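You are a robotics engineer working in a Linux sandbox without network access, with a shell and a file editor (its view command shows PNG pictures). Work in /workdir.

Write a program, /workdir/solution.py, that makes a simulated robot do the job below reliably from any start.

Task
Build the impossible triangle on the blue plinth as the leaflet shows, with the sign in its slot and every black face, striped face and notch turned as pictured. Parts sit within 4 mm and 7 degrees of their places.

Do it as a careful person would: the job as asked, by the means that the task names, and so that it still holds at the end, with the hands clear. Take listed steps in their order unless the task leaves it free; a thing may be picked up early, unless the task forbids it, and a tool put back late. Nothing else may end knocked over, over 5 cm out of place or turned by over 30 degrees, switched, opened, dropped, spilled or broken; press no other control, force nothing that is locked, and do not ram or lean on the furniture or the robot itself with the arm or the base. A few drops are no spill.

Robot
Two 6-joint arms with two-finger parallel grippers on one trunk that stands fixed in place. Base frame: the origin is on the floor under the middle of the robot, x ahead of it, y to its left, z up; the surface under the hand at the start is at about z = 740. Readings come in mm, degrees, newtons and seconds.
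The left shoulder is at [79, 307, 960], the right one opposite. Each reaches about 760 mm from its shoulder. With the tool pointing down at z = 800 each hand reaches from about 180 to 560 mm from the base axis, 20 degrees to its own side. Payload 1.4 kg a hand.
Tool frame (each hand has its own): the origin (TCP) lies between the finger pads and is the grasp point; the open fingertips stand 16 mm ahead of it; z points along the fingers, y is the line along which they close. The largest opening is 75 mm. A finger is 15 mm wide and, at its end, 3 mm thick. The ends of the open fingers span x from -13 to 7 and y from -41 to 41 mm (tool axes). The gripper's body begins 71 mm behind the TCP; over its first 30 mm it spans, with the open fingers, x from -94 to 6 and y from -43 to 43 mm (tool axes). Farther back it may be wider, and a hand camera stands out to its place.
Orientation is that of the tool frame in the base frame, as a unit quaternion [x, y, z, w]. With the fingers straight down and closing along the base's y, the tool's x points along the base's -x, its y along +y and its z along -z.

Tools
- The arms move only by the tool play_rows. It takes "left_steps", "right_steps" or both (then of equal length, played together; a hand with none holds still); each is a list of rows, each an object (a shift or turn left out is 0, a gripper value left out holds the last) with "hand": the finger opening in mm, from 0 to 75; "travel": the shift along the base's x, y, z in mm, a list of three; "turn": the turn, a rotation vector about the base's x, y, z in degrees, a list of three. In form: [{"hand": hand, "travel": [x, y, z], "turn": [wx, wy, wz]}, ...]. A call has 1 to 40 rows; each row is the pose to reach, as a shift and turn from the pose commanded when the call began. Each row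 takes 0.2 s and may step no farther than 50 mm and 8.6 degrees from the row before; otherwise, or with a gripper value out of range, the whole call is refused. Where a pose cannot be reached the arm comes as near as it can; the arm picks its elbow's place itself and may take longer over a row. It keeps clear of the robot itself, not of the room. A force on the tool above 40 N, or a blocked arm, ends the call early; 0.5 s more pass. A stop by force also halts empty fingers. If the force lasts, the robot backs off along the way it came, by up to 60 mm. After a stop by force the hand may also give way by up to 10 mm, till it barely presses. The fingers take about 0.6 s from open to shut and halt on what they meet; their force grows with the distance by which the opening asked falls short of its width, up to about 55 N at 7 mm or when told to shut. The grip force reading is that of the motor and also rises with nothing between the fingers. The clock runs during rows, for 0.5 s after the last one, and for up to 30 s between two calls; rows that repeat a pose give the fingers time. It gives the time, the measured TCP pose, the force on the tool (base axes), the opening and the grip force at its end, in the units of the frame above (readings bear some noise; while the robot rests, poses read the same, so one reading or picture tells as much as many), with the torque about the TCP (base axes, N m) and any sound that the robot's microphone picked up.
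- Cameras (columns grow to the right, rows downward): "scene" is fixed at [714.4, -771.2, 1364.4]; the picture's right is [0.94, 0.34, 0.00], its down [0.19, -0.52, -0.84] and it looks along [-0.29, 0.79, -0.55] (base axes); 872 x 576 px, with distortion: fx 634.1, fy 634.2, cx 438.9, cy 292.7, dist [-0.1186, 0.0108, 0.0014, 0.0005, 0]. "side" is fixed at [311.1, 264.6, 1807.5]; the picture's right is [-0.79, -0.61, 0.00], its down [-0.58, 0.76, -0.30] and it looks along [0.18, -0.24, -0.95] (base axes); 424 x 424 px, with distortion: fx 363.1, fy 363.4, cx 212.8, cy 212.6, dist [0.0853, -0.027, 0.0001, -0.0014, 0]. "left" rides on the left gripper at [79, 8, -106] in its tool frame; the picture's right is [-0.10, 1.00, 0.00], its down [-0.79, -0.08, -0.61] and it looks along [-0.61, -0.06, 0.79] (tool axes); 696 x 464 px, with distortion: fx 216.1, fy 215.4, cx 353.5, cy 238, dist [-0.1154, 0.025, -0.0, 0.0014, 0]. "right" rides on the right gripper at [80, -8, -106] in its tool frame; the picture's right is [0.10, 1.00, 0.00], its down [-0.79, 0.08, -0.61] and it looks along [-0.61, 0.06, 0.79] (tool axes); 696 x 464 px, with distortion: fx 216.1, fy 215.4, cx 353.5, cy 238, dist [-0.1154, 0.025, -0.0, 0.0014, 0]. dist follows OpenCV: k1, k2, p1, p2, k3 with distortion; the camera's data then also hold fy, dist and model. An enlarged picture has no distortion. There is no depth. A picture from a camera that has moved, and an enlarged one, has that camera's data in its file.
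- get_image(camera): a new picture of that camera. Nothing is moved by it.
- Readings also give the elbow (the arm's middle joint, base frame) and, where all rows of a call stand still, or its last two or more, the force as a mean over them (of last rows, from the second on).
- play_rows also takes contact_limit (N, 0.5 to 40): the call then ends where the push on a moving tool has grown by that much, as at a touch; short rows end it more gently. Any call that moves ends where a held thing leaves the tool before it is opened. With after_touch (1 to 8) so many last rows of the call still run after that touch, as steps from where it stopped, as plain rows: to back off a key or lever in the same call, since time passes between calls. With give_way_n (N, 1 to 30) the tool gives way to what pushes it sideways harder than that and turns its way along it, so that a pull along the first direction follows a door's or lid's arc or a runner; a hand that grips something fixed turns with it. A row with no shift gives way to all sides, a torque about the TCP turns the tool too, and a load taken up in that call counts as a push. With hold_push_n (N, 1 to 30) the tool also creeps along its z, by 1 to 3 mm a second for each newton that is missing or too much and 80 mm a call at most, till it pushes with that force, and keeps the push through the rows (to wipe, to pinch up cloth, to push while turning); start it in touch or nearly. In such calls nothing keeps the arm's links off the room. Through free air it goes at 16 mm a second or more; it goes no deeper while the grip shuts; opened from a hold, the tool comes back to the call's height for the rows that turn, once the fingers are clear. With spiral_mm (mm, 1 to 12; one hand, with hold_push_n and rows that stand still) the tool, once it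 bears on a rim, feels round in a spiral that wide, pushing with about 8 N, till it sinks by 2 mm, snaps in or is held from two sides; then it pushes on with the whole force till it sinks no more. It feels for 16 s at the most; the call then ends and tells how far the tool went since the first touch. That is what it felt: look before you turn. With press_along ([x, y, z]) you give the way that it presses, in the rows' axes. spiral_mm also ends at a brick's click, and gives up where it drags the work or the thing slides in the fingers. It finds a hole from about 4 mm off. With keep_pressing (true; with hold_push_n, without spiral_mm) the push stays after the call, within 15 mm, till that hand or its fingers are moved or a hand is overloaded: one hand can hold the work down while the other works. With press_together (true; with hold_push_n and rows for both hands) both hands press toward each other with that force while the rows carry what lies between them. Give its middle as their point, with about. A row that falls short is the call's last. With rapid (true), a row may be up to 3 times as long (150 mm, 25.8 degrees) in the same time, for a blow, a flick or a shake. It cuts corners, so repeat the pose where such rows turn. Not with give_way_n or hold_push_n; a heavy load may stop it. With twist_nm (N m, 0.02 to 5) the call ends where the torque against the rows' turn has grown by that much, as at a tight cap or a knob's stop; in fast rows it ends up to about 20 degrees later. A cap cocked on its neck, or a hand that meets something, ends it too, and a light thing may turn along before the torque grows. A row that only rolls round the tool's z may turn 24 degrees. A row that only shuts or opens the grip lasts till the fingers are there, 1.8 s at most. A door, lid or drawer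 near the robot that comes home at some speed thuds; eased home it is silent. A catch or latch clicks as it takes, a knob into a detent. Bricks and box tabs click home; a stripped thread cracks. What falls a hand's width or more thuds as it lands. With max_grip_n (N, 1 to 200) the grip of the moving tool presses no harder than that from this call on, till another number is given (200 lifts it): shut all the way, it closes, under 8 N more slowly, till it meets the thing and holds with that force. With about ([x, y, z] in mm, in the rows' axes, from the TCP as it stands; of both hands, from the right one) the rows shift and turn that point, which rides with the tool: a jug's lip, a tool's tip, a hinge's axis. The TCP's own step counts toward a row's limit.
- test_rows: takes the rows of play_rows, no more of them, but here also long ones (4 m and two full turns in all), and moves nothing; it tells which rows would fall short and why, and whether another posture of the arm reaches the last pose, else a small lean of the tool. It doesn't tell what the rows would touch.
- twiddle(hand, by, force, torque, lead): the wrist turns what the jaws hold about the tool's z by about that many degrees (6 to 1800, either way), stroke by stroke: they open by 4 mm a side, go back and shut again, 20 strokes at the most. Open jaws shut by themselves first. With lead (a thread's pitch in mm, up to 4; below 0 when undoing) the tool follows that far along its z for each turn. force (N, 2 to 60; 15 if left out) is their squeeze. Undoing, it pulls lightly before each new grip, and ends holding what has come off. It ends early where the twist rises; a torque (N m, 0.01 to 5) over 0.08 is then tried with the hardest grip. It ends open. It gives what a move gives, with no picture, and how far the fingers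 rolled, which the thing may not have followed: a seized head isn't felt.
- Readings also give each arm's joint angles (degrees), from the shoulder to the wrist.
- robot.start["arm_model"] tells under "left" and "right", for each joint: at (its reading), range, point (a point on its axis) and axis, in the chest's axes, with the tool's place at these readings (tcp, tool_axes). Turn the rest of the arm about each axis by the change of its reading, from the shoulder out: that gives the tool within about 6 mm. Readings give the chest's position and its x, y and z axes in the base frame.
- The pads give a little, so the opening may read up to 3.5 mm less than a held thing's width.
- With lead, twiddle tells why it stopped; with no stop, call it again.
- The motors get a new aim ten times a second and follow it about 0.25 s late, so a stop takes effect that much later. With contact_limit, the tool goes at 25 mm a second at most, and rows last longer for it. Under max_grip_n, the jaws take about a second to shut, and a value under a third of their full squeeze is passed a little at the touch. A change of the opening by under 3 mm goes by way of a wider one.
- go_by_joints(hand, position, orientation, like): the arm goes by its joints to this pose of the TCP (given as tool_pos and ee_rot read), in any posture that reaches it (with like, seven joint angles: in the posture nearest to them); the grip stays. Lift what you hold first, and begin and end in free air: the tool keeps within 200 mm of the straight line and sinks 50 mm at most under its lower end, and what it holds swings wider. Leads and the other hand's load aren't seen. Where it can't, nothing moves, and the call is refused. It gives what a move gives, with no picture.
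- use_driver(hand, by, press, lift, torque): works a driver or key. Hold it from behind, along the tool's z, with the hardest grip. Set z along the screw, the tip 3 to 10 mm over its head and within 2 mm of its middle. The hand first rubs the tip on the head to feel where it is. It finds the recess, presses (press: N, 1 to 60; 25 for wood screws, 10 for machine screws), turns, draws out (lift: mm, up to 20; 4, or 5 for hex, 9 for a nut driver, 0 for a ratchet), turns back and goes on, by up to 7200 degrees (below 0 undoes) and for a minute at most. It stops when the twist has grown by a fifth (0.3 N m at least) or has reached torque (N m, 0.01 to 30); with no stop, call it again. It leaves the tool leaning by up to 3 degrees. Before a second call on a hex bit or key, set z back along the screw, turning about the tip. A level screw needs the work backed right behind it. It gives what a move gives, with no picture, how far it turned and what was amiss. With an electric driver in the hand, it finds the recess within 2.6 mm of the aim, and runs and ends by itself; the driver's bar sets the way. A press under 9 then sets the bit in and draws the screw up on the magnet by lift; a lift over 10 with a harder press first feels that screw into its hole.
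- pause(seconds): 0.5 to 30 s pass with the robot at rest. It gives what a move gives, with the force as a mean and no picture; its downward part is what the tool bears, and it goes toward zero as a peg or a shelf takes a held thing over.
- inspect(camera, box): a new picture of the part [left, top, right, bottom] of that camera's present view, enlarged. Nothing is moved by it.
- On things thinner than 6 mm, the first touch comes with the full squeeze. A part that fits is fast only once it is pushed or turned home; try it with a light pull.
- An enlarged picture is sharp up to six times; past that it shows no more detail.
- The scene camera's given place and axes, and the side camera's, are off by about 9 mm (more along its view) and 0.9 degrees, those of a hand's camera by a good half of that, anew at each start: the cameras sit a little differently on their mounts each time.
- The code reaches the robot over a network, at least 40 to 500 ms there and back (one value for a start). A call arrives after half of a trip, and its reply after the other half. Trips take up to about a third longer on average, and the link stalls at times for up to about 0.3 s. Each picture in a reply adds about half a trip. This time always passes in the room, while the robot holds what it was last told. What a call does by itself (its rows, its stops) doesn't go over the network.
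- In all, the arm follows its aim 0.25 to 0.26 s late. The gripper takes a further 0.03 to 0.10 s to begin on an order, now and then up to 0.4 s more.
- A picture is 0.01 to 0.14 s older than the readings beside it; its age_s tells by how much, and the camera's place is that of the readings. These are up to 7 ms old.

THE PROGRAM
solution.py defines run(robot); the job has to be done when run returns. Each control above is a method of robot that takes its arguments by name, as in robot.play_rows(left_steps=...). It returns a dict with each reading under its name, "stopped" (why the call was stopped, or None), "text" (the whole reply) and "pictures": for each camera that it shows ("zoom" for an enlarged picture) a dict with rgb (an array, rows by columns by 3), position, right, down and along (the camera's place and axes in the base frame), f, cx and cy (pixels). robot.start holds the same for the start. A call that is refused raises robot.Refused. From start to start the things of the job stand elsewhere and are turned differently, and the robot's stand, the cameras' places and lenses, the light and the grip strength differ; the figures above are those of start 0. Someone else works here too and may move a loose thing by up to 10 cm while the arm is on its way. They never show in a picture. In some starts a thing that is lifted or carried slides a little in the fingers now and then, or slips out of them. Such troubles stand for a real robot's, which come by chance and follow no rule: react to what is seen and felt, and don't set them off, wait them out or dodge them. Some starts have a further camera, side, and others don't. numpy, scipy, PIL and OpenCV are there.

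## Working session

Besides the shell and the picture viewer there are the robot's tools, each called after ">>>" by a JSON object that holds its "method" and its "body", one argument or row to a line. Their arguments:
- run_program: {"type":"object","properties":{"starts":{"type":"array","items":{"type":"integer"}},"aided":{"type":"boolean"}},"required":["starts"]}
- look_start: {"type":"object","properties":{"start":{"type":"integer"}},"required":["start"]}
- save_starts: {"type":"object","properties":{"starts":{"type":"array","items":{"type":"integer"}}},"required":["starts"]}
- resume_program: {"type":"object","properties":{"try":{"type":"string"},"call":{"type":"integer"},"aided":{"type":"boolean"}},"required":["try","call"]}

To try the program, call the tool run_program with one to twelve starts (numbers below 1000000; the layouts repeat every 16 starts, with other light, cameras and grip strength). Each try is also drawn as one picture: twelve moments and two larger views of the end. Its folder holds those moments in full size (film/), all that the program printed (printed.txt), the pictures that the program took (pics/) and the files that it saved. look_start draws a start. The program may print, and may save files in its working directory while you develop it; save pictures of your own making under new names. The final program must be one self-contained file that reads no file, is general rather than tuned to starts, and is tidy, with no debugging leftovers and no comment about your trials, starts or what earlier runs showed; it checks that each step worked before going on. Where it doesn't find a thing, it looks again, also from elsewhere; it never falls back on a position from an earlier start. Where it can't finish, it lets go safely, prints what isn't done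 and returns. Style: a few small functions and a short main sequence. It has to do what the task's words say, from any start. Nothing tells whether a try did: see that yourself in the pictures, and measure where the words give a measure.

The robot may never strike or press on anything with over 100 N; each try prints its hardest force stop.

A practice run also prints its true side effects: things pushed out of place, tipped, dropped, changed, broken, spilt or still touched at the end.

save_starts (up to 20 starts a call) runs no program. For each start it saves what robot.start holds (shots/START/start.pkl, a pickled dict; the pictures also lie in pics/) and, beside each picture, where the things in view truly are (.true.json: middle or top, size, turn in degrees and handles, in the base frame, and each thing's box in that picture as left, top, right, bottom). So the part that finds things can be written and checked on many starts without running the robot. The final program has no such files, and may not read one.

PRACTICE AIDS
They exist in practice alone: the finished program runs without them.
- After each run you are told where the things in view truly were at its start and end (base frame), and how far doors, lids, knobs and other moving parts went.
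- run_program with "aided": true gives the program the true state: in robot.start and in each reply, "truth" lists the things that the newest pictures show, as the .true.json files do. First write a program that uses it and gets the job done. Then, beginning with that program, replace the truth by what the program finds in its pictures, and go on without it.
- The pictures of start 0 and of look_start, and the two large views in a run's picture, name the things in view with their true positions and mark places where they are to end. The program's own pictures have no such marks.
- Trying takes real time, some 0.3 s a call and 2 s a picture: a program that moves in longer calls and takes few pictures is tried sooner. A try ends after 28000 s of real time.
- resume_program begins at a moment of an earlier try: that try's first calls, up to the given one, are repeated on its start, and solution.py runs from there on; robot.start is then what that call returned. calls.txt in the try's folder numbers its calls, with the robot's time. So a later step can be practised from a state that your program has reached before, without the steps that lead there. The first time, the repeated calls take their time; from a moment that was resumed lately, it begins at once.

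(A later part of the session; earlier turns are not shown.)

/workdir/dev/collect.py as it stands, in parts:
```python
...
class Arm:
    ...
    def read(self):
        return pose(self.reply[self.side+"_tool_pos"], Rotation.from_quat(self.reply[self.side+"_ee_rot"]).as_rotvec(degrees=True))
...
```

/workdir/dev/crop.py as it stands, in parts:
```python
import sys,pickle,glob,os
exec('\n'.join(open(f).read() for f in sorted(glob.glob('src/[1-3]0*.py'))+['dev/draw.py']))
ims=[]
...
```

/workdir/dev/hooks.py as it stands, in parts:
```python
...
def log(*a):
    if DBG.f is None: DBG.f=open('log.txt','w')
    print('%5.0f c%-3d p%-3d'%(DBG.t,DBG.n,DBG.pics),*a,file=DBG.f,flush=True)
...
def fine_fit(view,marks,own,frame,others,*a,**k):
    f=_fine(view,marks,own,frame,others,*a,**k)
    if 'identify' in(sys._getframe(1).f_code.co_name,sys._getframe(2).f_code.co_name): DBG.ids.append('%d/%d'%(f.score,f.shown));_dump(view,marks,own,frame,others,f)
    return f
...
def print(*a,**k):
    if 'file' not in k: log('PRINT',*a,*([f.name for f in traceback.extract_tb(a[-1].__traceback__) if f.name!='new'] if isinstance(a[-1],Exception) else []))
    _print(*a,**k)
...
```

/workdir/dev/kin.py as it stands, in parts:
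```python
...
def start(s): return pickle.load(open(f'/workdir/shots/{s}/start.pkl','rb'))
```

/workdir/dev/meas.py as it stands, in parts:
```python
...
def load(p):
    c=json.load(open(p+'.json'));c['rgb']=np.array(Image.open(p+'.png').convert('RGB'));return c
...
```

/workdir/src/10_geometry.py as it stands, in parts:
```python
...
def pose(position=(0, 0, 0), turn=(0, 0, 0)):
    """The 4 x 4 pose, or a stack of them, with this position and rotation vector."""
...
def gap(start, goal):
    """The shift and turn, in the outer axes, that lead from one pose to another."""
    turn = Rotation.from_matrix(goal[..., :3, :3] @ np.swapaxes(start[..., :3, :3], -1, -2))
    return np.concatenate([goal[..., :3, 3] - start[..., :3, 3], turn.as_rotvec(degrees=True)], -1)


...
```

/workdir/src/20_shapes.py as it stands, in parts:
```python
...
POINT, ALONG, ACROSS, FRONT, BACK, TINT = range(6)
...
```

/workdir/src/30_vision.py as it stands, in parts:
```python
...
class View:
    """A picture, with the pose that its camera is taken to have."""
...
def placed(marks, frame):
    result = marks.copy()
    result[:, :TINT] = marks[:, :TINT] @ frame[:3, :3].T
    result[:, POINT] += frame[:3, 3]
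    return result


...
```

View /workdir/view/a.png

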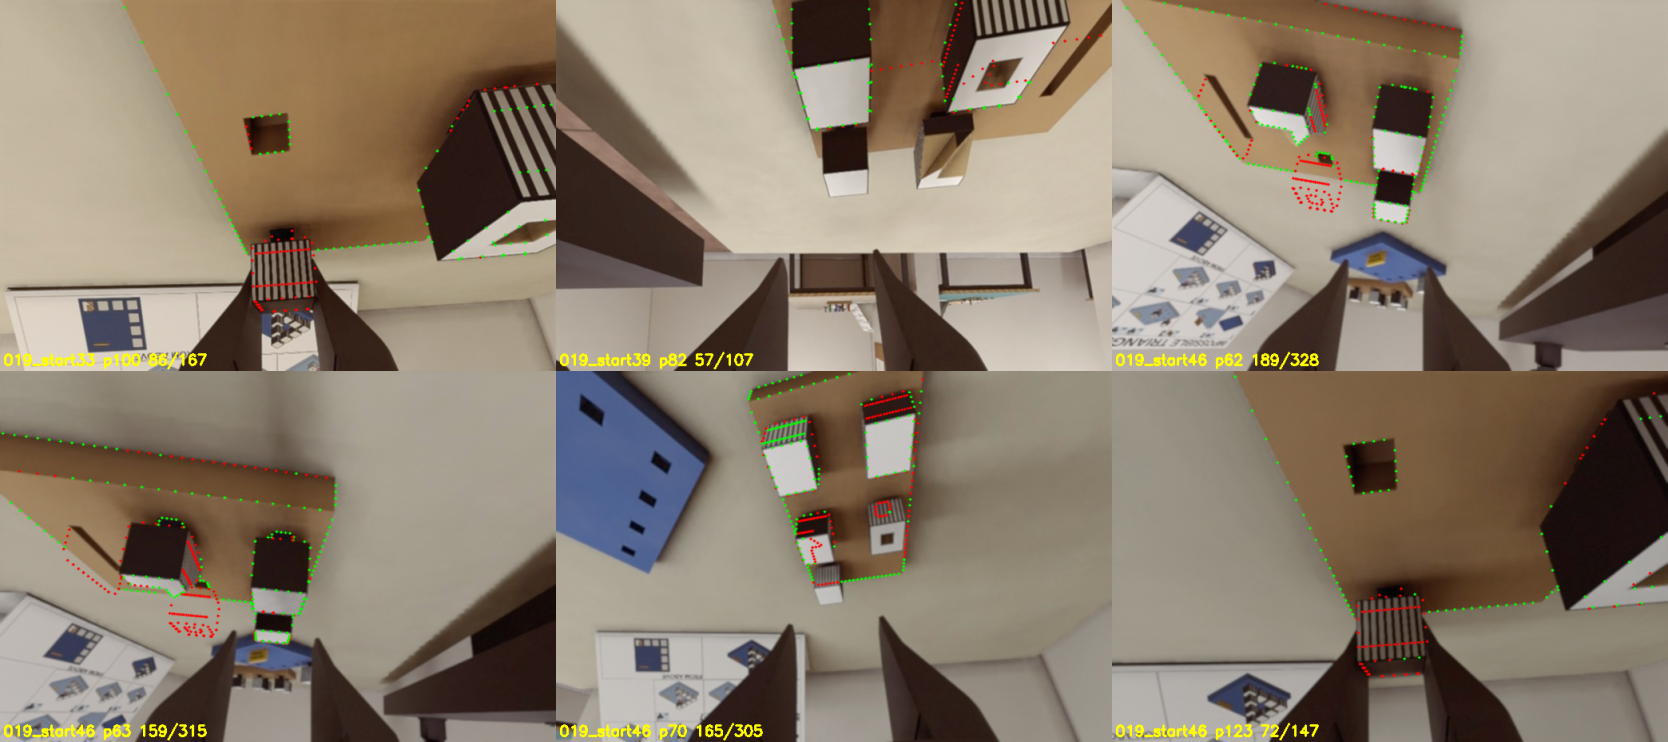

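```bash
cd /workdir; dev/L 019_start46 'CAMS|any holder|LOCATED hol|STOCK|GRASP|PRINT' | head -32 | cut -c1-120; grep -h " fit " runs/019_start*/log.txt | awk '$5>600' | python3 -c "
import sys
print(len(sys.stdin.readlines()))"; python3 - <<'E'
import glob,re,numpy as np
np.set_printoptions(precision=1,suppress=True)
O=[];Pl=[]
for f in sorted(glob.glob('/workdir/runs/019*/log.txt')):
    for l in open(f):
        if ' opened ' in l: O.append(np.array(l.split('[')[1].split(']')[0].split(),float))
        if ' placed ' in l: Pl.append(np.array(l.split('[')[1].split(']')[0].split(),float))
O=np.abs(O);print('opened',np.percentile(O,[50,90,100],axis=0));print('placed',np.percentile(np.abs(Pl),[50,90,100],axis=0))
E
for s in 33 35 36 37 38 39 40 42 43 46 47; do echo -n "$s: "; grep -E "WAY|placed|DETOUR" runs/019_start$s/log.txt | sed -E 's/.*WAY.*/w/; s/.*placed.*/ /; s/.*DETOUR.*/D/' | tr -d '\n'; echo; done
```

```text
 0 c0 p0 CAMS ['left', 'right']
 8 c8 p6 any holder [702 144 764] 5 13 0.38 [746.8 111.0 795.4 9.5 3.4 78.7]
 8 c9 p7 any holder [390 -200 764] 167 197 0.85 [388.7 -306.9 729.8 0.9 3.2 -110.6]
 8 c9 p7 LOCATED holder [394.1 -322.3 -110.6]
 8 c11 p9 any holder [702 144 764] 0 0 0.00 [779.1 74.8 776.2 -4.5 3.0 38.6]
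 8 c12 p10 any holder [390 -200 764] 166 197 0.84 [388.7 -307.1 729.8 0.9 3.2 -110.6]
 8 c12 p10 LOCATED holder [394.1 -322.6 -110.6]
 23 c15 p12 STOCK no(35,2,0) pl(-35,-68,0) pl(35,-68,0) si(0,69,0) so(-35,2,90)
 28 c18 p14 STOCK no(35,2,0) pl(-35,-68,0) pl(35,-68,0) si(0,69,0) so(-35,2,90)
 28 c18 p14 GRASP sign right merit -16.4 head 180 lean 35 w 6.0
 84 c49 p32 GRASP socket cube right merit -10.7 head 0 lean 25 w 32.0
 145 c84 p52 GRASP socket cube left merit -10.1 head 270 lean 20 w 32.0
 191 c105 p61 GRASP plain cube right merit -16.1 head 180 lean 40 w 32.0
 208 c110 p63 PRINT Looking again: the holder is not where it was run build add_part pick take_hold steer look
 215 c115 p67 any holder [510 272 764] 216 351 0.62 [516.5 259.9 750.0 -0.7 2.8 -91.2]
 215 c115 p67 LOCATED holder [528.8 252.4 -91.2]
 215 c117 p69 any holder [398 -232 764] 181 288 0.63 [364.5 -319.4 742.1 -0.9 3.0 -110.4]
 215 c117 p69 LOCATED holder [376.3 -328.6 -110.4]
 228 c119 p70 PRINT Looking again: the holder is not where it was run build survey take_stock overlook look
 234 c124 p74 any holder [502 272 764] 214 352 0.61 [516.2 259.7 750.1 -0.8 2.8 -91.3]
 234 c124 p74 LOCATED holder [528.7 252.3 -91.3]
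 234 c126 p76 any holder [406 -232 764] 155 259 0.60 [364.0 -320.9 741.8 -1.1 3.0 -110.5]
 234 c126 p76 LOCATED holder [376.3 -329.6 -110.5]
 247 c129 p78 STOCK pl(-35,-68,90) pl(35,-68,0) pl(35,2,90) pl(35,69,0) so(-35,2,0)
 257 c133 p80 STOCK no(35,2,0) pl(-35,-68,0) pl(35,-68,0)
 257 c133 p80 GRASP plain cube left merit -16.2 head 0 lean 30 w 32.0
 322 c169 p100 GRASP plain cube right merit -12.4 head 180 lean 40 w 32.0
 385 c201 p118 GRASP plain cube left merit -11.2 head 90 lean 35 w 32.0
 409 c211 p123 PRINT Looking again: the holder is not where it was run build add_part pick take_hold look
 420 c218 p127 any holder [686 216 764] 5 46 0.11 [746.9 169.2 756.7 -5.5 -8.3 90.5]
 420 c219 p128 any holder [710 528 764] 0 33 0.00 [773.4 549.8 757.7 0.3 5.2 -82.1]
 420 c221 p130 any holder [526 200 764] 285 356 0.80 [537.6 239.5 754.4 -1.8 2.1 -90.4]
1951
opened [[0.7 0.7 1.1 0.2 0.2 0.1]
 [2.3 1.7 3.7 0.5 0.7 0.2]
 [5.9 4.8 8.  1.3 1.5 0.6]]
placed [[0.1 0.2 0.4 0.2 0.2 0.5]
 [0.5 0.4 0.7 0.5 0.6 1.3]
 [1.4 0.5 1.5 0.8 3.6 1.8]]
33: w w w w w w w w w w 
35: ww w w w w w w w w w 
36: w w w w w w w w w w 
37: w w w w w w w w w w 
38: w w w w w w w w w w 
39: w w w w w w w w w w 
40: w w w w w w w w w ww 
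42: w w w w w w w w w w 
43: w w w w w w w w w ww 
46: w w w w w w w w w w 
47: w w w w w w w w w Dwww 
```

```bash
cd /workdir; grep -E "GRASP|steer|PRINT|slide|press" runs/019_start37/log.txt | awk '$1>190 && $1<300' | sed -E 's/ +/ /g' | cut -c1-150; grep -E "GRASP|steer|PRINT|slide|press" runs/019_start35/log.txt | awk '$1<150' | sed -E 's/ +/ /g' | cut -c1-150; cat > solution.py <<'E'
def run(robot):
    print([l for l in robot.start["text"].split("\n") if l.startswith("left")])
E
```

```text
 196 c126 p72 press c [ 0.5 0.2 -13.7] tilt [ 0.4 0.3 0.4] dq [ 0.2 1.3 0.0 -0.2 -0.1] elb 83
 200 c130 p74 GRASP plain cube left merit -12.2 head 90 lean 35 w 32.0
 211 c134 p76 steer 5 [-1.0 -3.5 2.8 0.1 -0.1 -0.1] lag [-0.0 -0.5 -4.0]
 214 c137 p78 steer 2.5 [-2.2 -0.1 -1.1 0.1 0.3 0.0] lag [-1.4 -0.8 -4.3]
 227 c144 p81 PRINT Looking again: something is in the way of the left hand run build add_part plug_in land steer ease
 233 c151 p87 GRASP plain cube left merit -6.3 head 90 lean 35 w 32.0
 250 c155 p89 PRINT Looking again: something is in the way of the left hand run build add_part plug_in land steer ease
 256 c162 p95 GRASP plain cube left merit -9.2 head 90 lean 35 w 32.0
 275 c169 p99 steer 6 [ 2.0 0.2 5.0 -0.3 -0.4 0.2] lag [ 1.2 -0.9 5.5]
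 281 c174 p102 steer 2.5 [ 1.1 -0.3 -1.2 0.0 -0.2 -0.1] lag [ 1.0 -0.3 -0.4]
 284 c177 p104 slide c [-2.6 -3.4 -0.9] tilt [ 7.8 7.8 -0.3] dq [-0.1 1.1 0.2 1.0 -0.1] elb 77
 286 c180 p106 slide c [ 0.1 0.2 -5.4] tilt [ 7.6 7.6 -0.6] dq [ 0.6 0.9 1.3 3.4 -1.0] elb 79
 292 c183 p108 press c [ -0.1 -0.6 -13.4] tilt [ 0.3 -0.4 -0.1] dq [ 0.0 1.4 0.2 -0.2 -0.2] elb 59
 296 c187 p110 GRASP plain cube left merit -10.5 head 90 lean 30 w 32.0
 29 c17 p12 GRASP sign right merit -15.7 head 180 lean 40 w 6.0
 43 c22 p14 steer 5 [ 0.7 -2.8 0.0 -0.1 0.1 0.0] lag [-1.7 0.5 -2.8]
 47 c25 p16 steer 2.5 [ 0.1 -1.0 -1.6 0.2 0.4 -0.2] lag [-1.9 1.0 -3.2]
 61 c32 p19 PRINT Looking again: something is in the way of the right hand run build add_part plug_in land steer ease
 67 c39 p25 GRASP sign right merit -8.5 head 180 lean 40 w 6.0
 87 c46 p29 steer 6 [ 0.3 -0.1 5.0 0.2 0.0 0.1] lag [-0.1 0.6 4.2]
 93 c51 p32 steer 2.5 [ 0.6 0.1 -0.8 0.0 -0.1 0.0] lag [-0.1 -0.2 -0.2]
 96 c54 p34 slide c [-20.3 0.4 -3.5] tilt [ 5.7 9.6 -0.3] dq [-0.1 0.9 0.2 0.6 -0.2] elb 82
 98 c57 p36 slide c [-3.0 0.4 -5.1] tilt [ 4.9 9.3 -0.3] dq [ 0.7 1.0 -0.4 0.6 -0.8] elb 77
 104 c60 p38 press c [ 0.3 -0.0 -1.0] tilt [ 0.0 0.3 -0.5] dq [ 0.1 2.3 0.5 0.3 -0.3] elb 78
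 113 c65 p40 steer 6 [ 1.9 -0.9 3.8 0.3 -0.2 0.1] lag [ 2.0 1.3 6.7]
 125 c74 p45 steer 2.5 [ 2.8 1.4 3.1 0.3 -0.5 0.1] lag [ 1.5 1.0 1.2]
 128 c77 p47 slide c [-10.3 0.6 -3.2] tilt [ 3.8 9.8 0.0] dq [-0.1 0.9 0.0 1.0 -0.1] elb 88
 130 c80 p49 slide c [-1.6 0.7 -6.5] tilt [ 4.8 10.3 0.3] dq [-0.1 0.6 1.1 4.8 -0.4] elb 92
 136 c83 p51 press c [ -2.1 -0.1 -13.6] tilt [-0.7 -1.1 0.5] dq [-0.1 1.5 -0.9 0.6 0.1] elb 81
 140 c87 p53 GRASP socket cube left merit -11.1 head 90 lean 20 w 32.0
```

>>> {"method": "resume_program", "body": {
  "try": "019_start37",
  "call": 144
}}

```text
start 37: the program ran to its end; ended at 227 s after 0 calls; force stops 0; side effects: it cube6 is still touched; picture: runs/020_start37/film.png
truly, at the start (base frame, mm): plinth middle [542.0, 1.0, 752.0], turned -128.0 degrees; plain cube middle [479.0, 301.0, 779.0], turned -98.0 degrees; socket cube middle [387.0, -259.0, 779.0], turned 20.0 degrees; plain cube middle [489.0, 370.0, 779.0], turned -8.0 degrees; plain cube middle [321.0, -283.0, 779.0], turned -70.0 degrees; plain cube middle [548.0, 291.0, 779.0], turned -8.0 degrees; plain cube middle [344.0, -349.0, 779.0], turned -70.0 degrees; plain cube middle [614.0, 281.0, 779.0], turned -98.0 degrees; socket cube middle [558.0, 360.0, 779.0], turned -98.0 degrees; notched cube middle [410.0, -325.0, 779.0], turned -70.0 degrees; title sign middle [462.0, -270.0, 768.0], turned -70.0 degrees; sign holder middle [397.0, -293.0, 752.0], turned -70.0 degrees; cube holder middle [551.0, 326.0, 752.0], turned -98.0 degrees
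truly, at the end (base frame, mm): plinth middle [450.0, 7.0, 752.0], turned -129.0 degrees; plain cube middle [478.0, 301.0, 779.0], turned -98.0 degrees; socket cube middle [356.0, -2.0, 779.0], turned 51.0 degrees; plain cube middle [488.0, 370.0, 779.0], turned -8.0 degrees; plain cube middle [320.0, -283.0, 779.0], turned -70.0 degrees; plain cube middle [440.0, 100.0, 779.0], turned 51.0 degrees; plain cube middle [344.0, -349.0, 779.0], turned -70.0 degrees; plain cube middle [537.0, 18.0, 836.0], turned -130.0 degrees; socket cube middle [557.0, 360.0, 779.0], turned -98.0 degrees; notched cube middle [410.0, -325.0, 779.0], turned -70.0 degrees; title sign middle [471.0, -72.0, 768.0], turned 51.0 degrees; sign holder middle [396.0, -293.0, 752.0], turned -70.0 degrees; leaflet middle [851.0, 70.0, 873.0], turned -77.0 degrees; cube holder middle [550.0, 326.0, 752.0], turned -98.0 degrees
['left_tool_pos: [545.4, 22.9, 843.9]', 'left_ee_rot: [0.306, 0.896, -0.157, 0.281]', 'left_force: [-0.5, 0.8, -1.5]', 'left_ft_torque: [0.01, 0.01, -0.02]', 'left_gripper_width: 31.2', 'left_grip_force: 50.1', 'left_joint angles: [26.4, 47.6, 0.0, 73.6, 23.2, 77.0, -7.1]', 'left_elbow: [249.6, 205.0, 1136.9]', "left joints allow a turn about the tool's z of: [110.0, -120.0]"]
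```

```bash
cd /workdir; cat > dev/sep.py <<'E'
import sys,pickle,glob,os,re
src='\n'.join(open(f).read() for f in sorted(glob.glob('src/[1-3]0*.py')))
exec(src)
np.set_printoptions(precision=2,suppress=True,linewidth=200)
items=[]
for f in sorted(glob.glob('runs/01[79]*/log.txt')):
    if 'start45' in f or 'start46' in f: continue
    L=open(f).read().split('\n')
    for l,nx in zip(L,L[1:]):
        m=re.search(r'p(\d+) +fit (\d+) (\d+) (\d+) ([\d.]+)',l)
        if m and int(m[2])>600 and float(m[5])>.54 and len(glob.glob(f[:-7]+'d/%03d.fit'%int(m[1]))): items.append((f[:-7],int(m[1]),float(m[5])))
rng=np.random.default_rng(1);items=[i for i in items if i[2]<.66 or rng.random()<.1];print(len(items))
R={k:([],[],[]) for k in('all','nostripe')}
for run,n,sh in items:
    o=open(f'{run}d/{n:03d}.fit','rb');f=pickle.load(o)
    if o.peek(1): continue
    p=pickle.load(open(f'{run}d/{n:03d}.pic','rb'));p['rgb']=cv2.imdecode(p['rgb'],1);C=np.eye(4);C[:3,:3]=f['axes'].T;C[:3,3]=f['eye'];v=View(p,C)
    M=placed(f['marks'].astype(float),inv(f['pose']))
    for k in R:
        m=M if k=='all' else M[norm(M[:,ACROSS],axis=1)>10]
        sp=np.repeat([12,5.],3);g=fine_fit(v,m,[],f['pose'],[],sp);R[k][0].append(g.share);R[k][2].append(norm(gap(inv(g.pose)@C@pose(120*Z),inv(f['pose'])@C@pose(120*Z))[:3]))
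        for _ in range(4):
            s=rng.normal(size=6)*np.repeat([14,4],3);F=pose(v.eye+s[:3],s[3:])@pose(-v.eye)@f['pose']
            h=fine_fit(v,m,[],F,[],sp)
            if norm(gap(inv(h.pose)@C@pose(120*Z),inv(g.pose)@C@pose(120*Z))[:3])>5 and h.found>=40: R[k][1].append(h.share)
for k,(a,b,c) in R.items(): print(k,'true',np.percentile(a,[0,1,5,20,50]),'false',np.percentile(b,[50,90,99,100]),len(b),'shift',np.percentile(c,[50,90,99,100]))
E
time python3 dev/sep.py
```

```text
312
all true [0.57 0.58 0.62 0.76 0.85] false [0.2  0.32 0.47 0.51] 347 shift [0.1  0.36 2.06 3.32]
nostripe true [0.54 0.56 0.63 0.75 0.85] false [0.21 0.33 0.48 0.53] 299 shift [0.15 0.48 2.06 3.97]
real	0m24.521s
user	0m24.178s
sys	0m0.184s
```

```bash
cd /workdir; python3 - <<'E'
import glob,re,numpy as np
np.set_printoptions(precision=1,suppress=True)
for f in sorted(glob.glob('/workdir/runs/01[79]*/log.txt')):
    k=''
    for l in open(f):
        if 'GRASP' in l: k=l.split('GRASP')[1].strip()
        if ' meas ' in l:
            v=np.array(l.split('[')[1].split(']')[0].split(),float)
            if np.linalg.norm(v[:3])>3 or np.linalg.norm(v[3:])>4: print(f[14:25],l[:16],v,k)
E
```

```text
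017_start16    55 c30  p18   [-1.2  1.2  0.6  0.3 -5.3  0. ] sign right merit -17.1 lean 35 w 50.0
017_start16   673 c431 p244  [-8.5 -0.3  0.3  0.2 -5.1  0.1] notched cube left merit -11.6 lean 30 w 32.0
017_start25   288 c192 p110  [-0.7 -0.1  3.9 -0.2 -2.2 -0.2] plain cube left merit -10.3 lean 20 w 32.0
019_start33   110 c67  p40   [ 0.6 -1.5  2.7  0.1 -4.2  0.2] socket cube right merit -10.5 head 0 lean 25 w 32.0
019_start35   553 c342 p191  [ 0.7  0.4  3.3 -0.  -2.  -0.3] plain cube right merit -10.2 head 180 lean 15 w 32.0
019_start36    59 c32  p19   [-0.7  1.5  0.5 -2.1 -4.4 -1. ] sign right merit -27.3 head 90 lean 35 w 50.0
019_start36   132 c80  p47   [ 1.2 -0.   0.6  0.6  4.2 -0.4] socket cube left merit -10.0 head 90 lean 25 w 32.0
019_start38    62 c31  p20   [-0.6 -0.6  0.1  0.3 -4.9  0.1] sign right merit -20.4 head 90 lean 25 w 50.0
019_start43   239 c153 p86   [ 2.6  0.2  2.7  0.5 -4.8  1. ] plain cube left merit -10.4 head 90 lean 30 w 32.0
019_start43   395 c253 p143  [-0.2  1.   4.1 -0.7 -3.7 -0.2] plain cube right merit -12.7 head 0 lean 25 w 32.0
019_start46   704 c365 p209  [-0.6  0.4  3.8 -0.2 -3.  -0.6] plain cube right merit -12.0 head 180 lean 20 w 32.0
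019_start47    54 c30  p18   [-0.4  1.5  0.2 -1.4 -4.2 -0.5] sign right merit -22.6 head 90 lean 35 w 50.0
019_start47   323 c215 p122  [ 0.9  0.2  3.8 -0.3 -6.2 -0.3] plain cube left merit -11.1 head 90 lean 25 w 32.0
```

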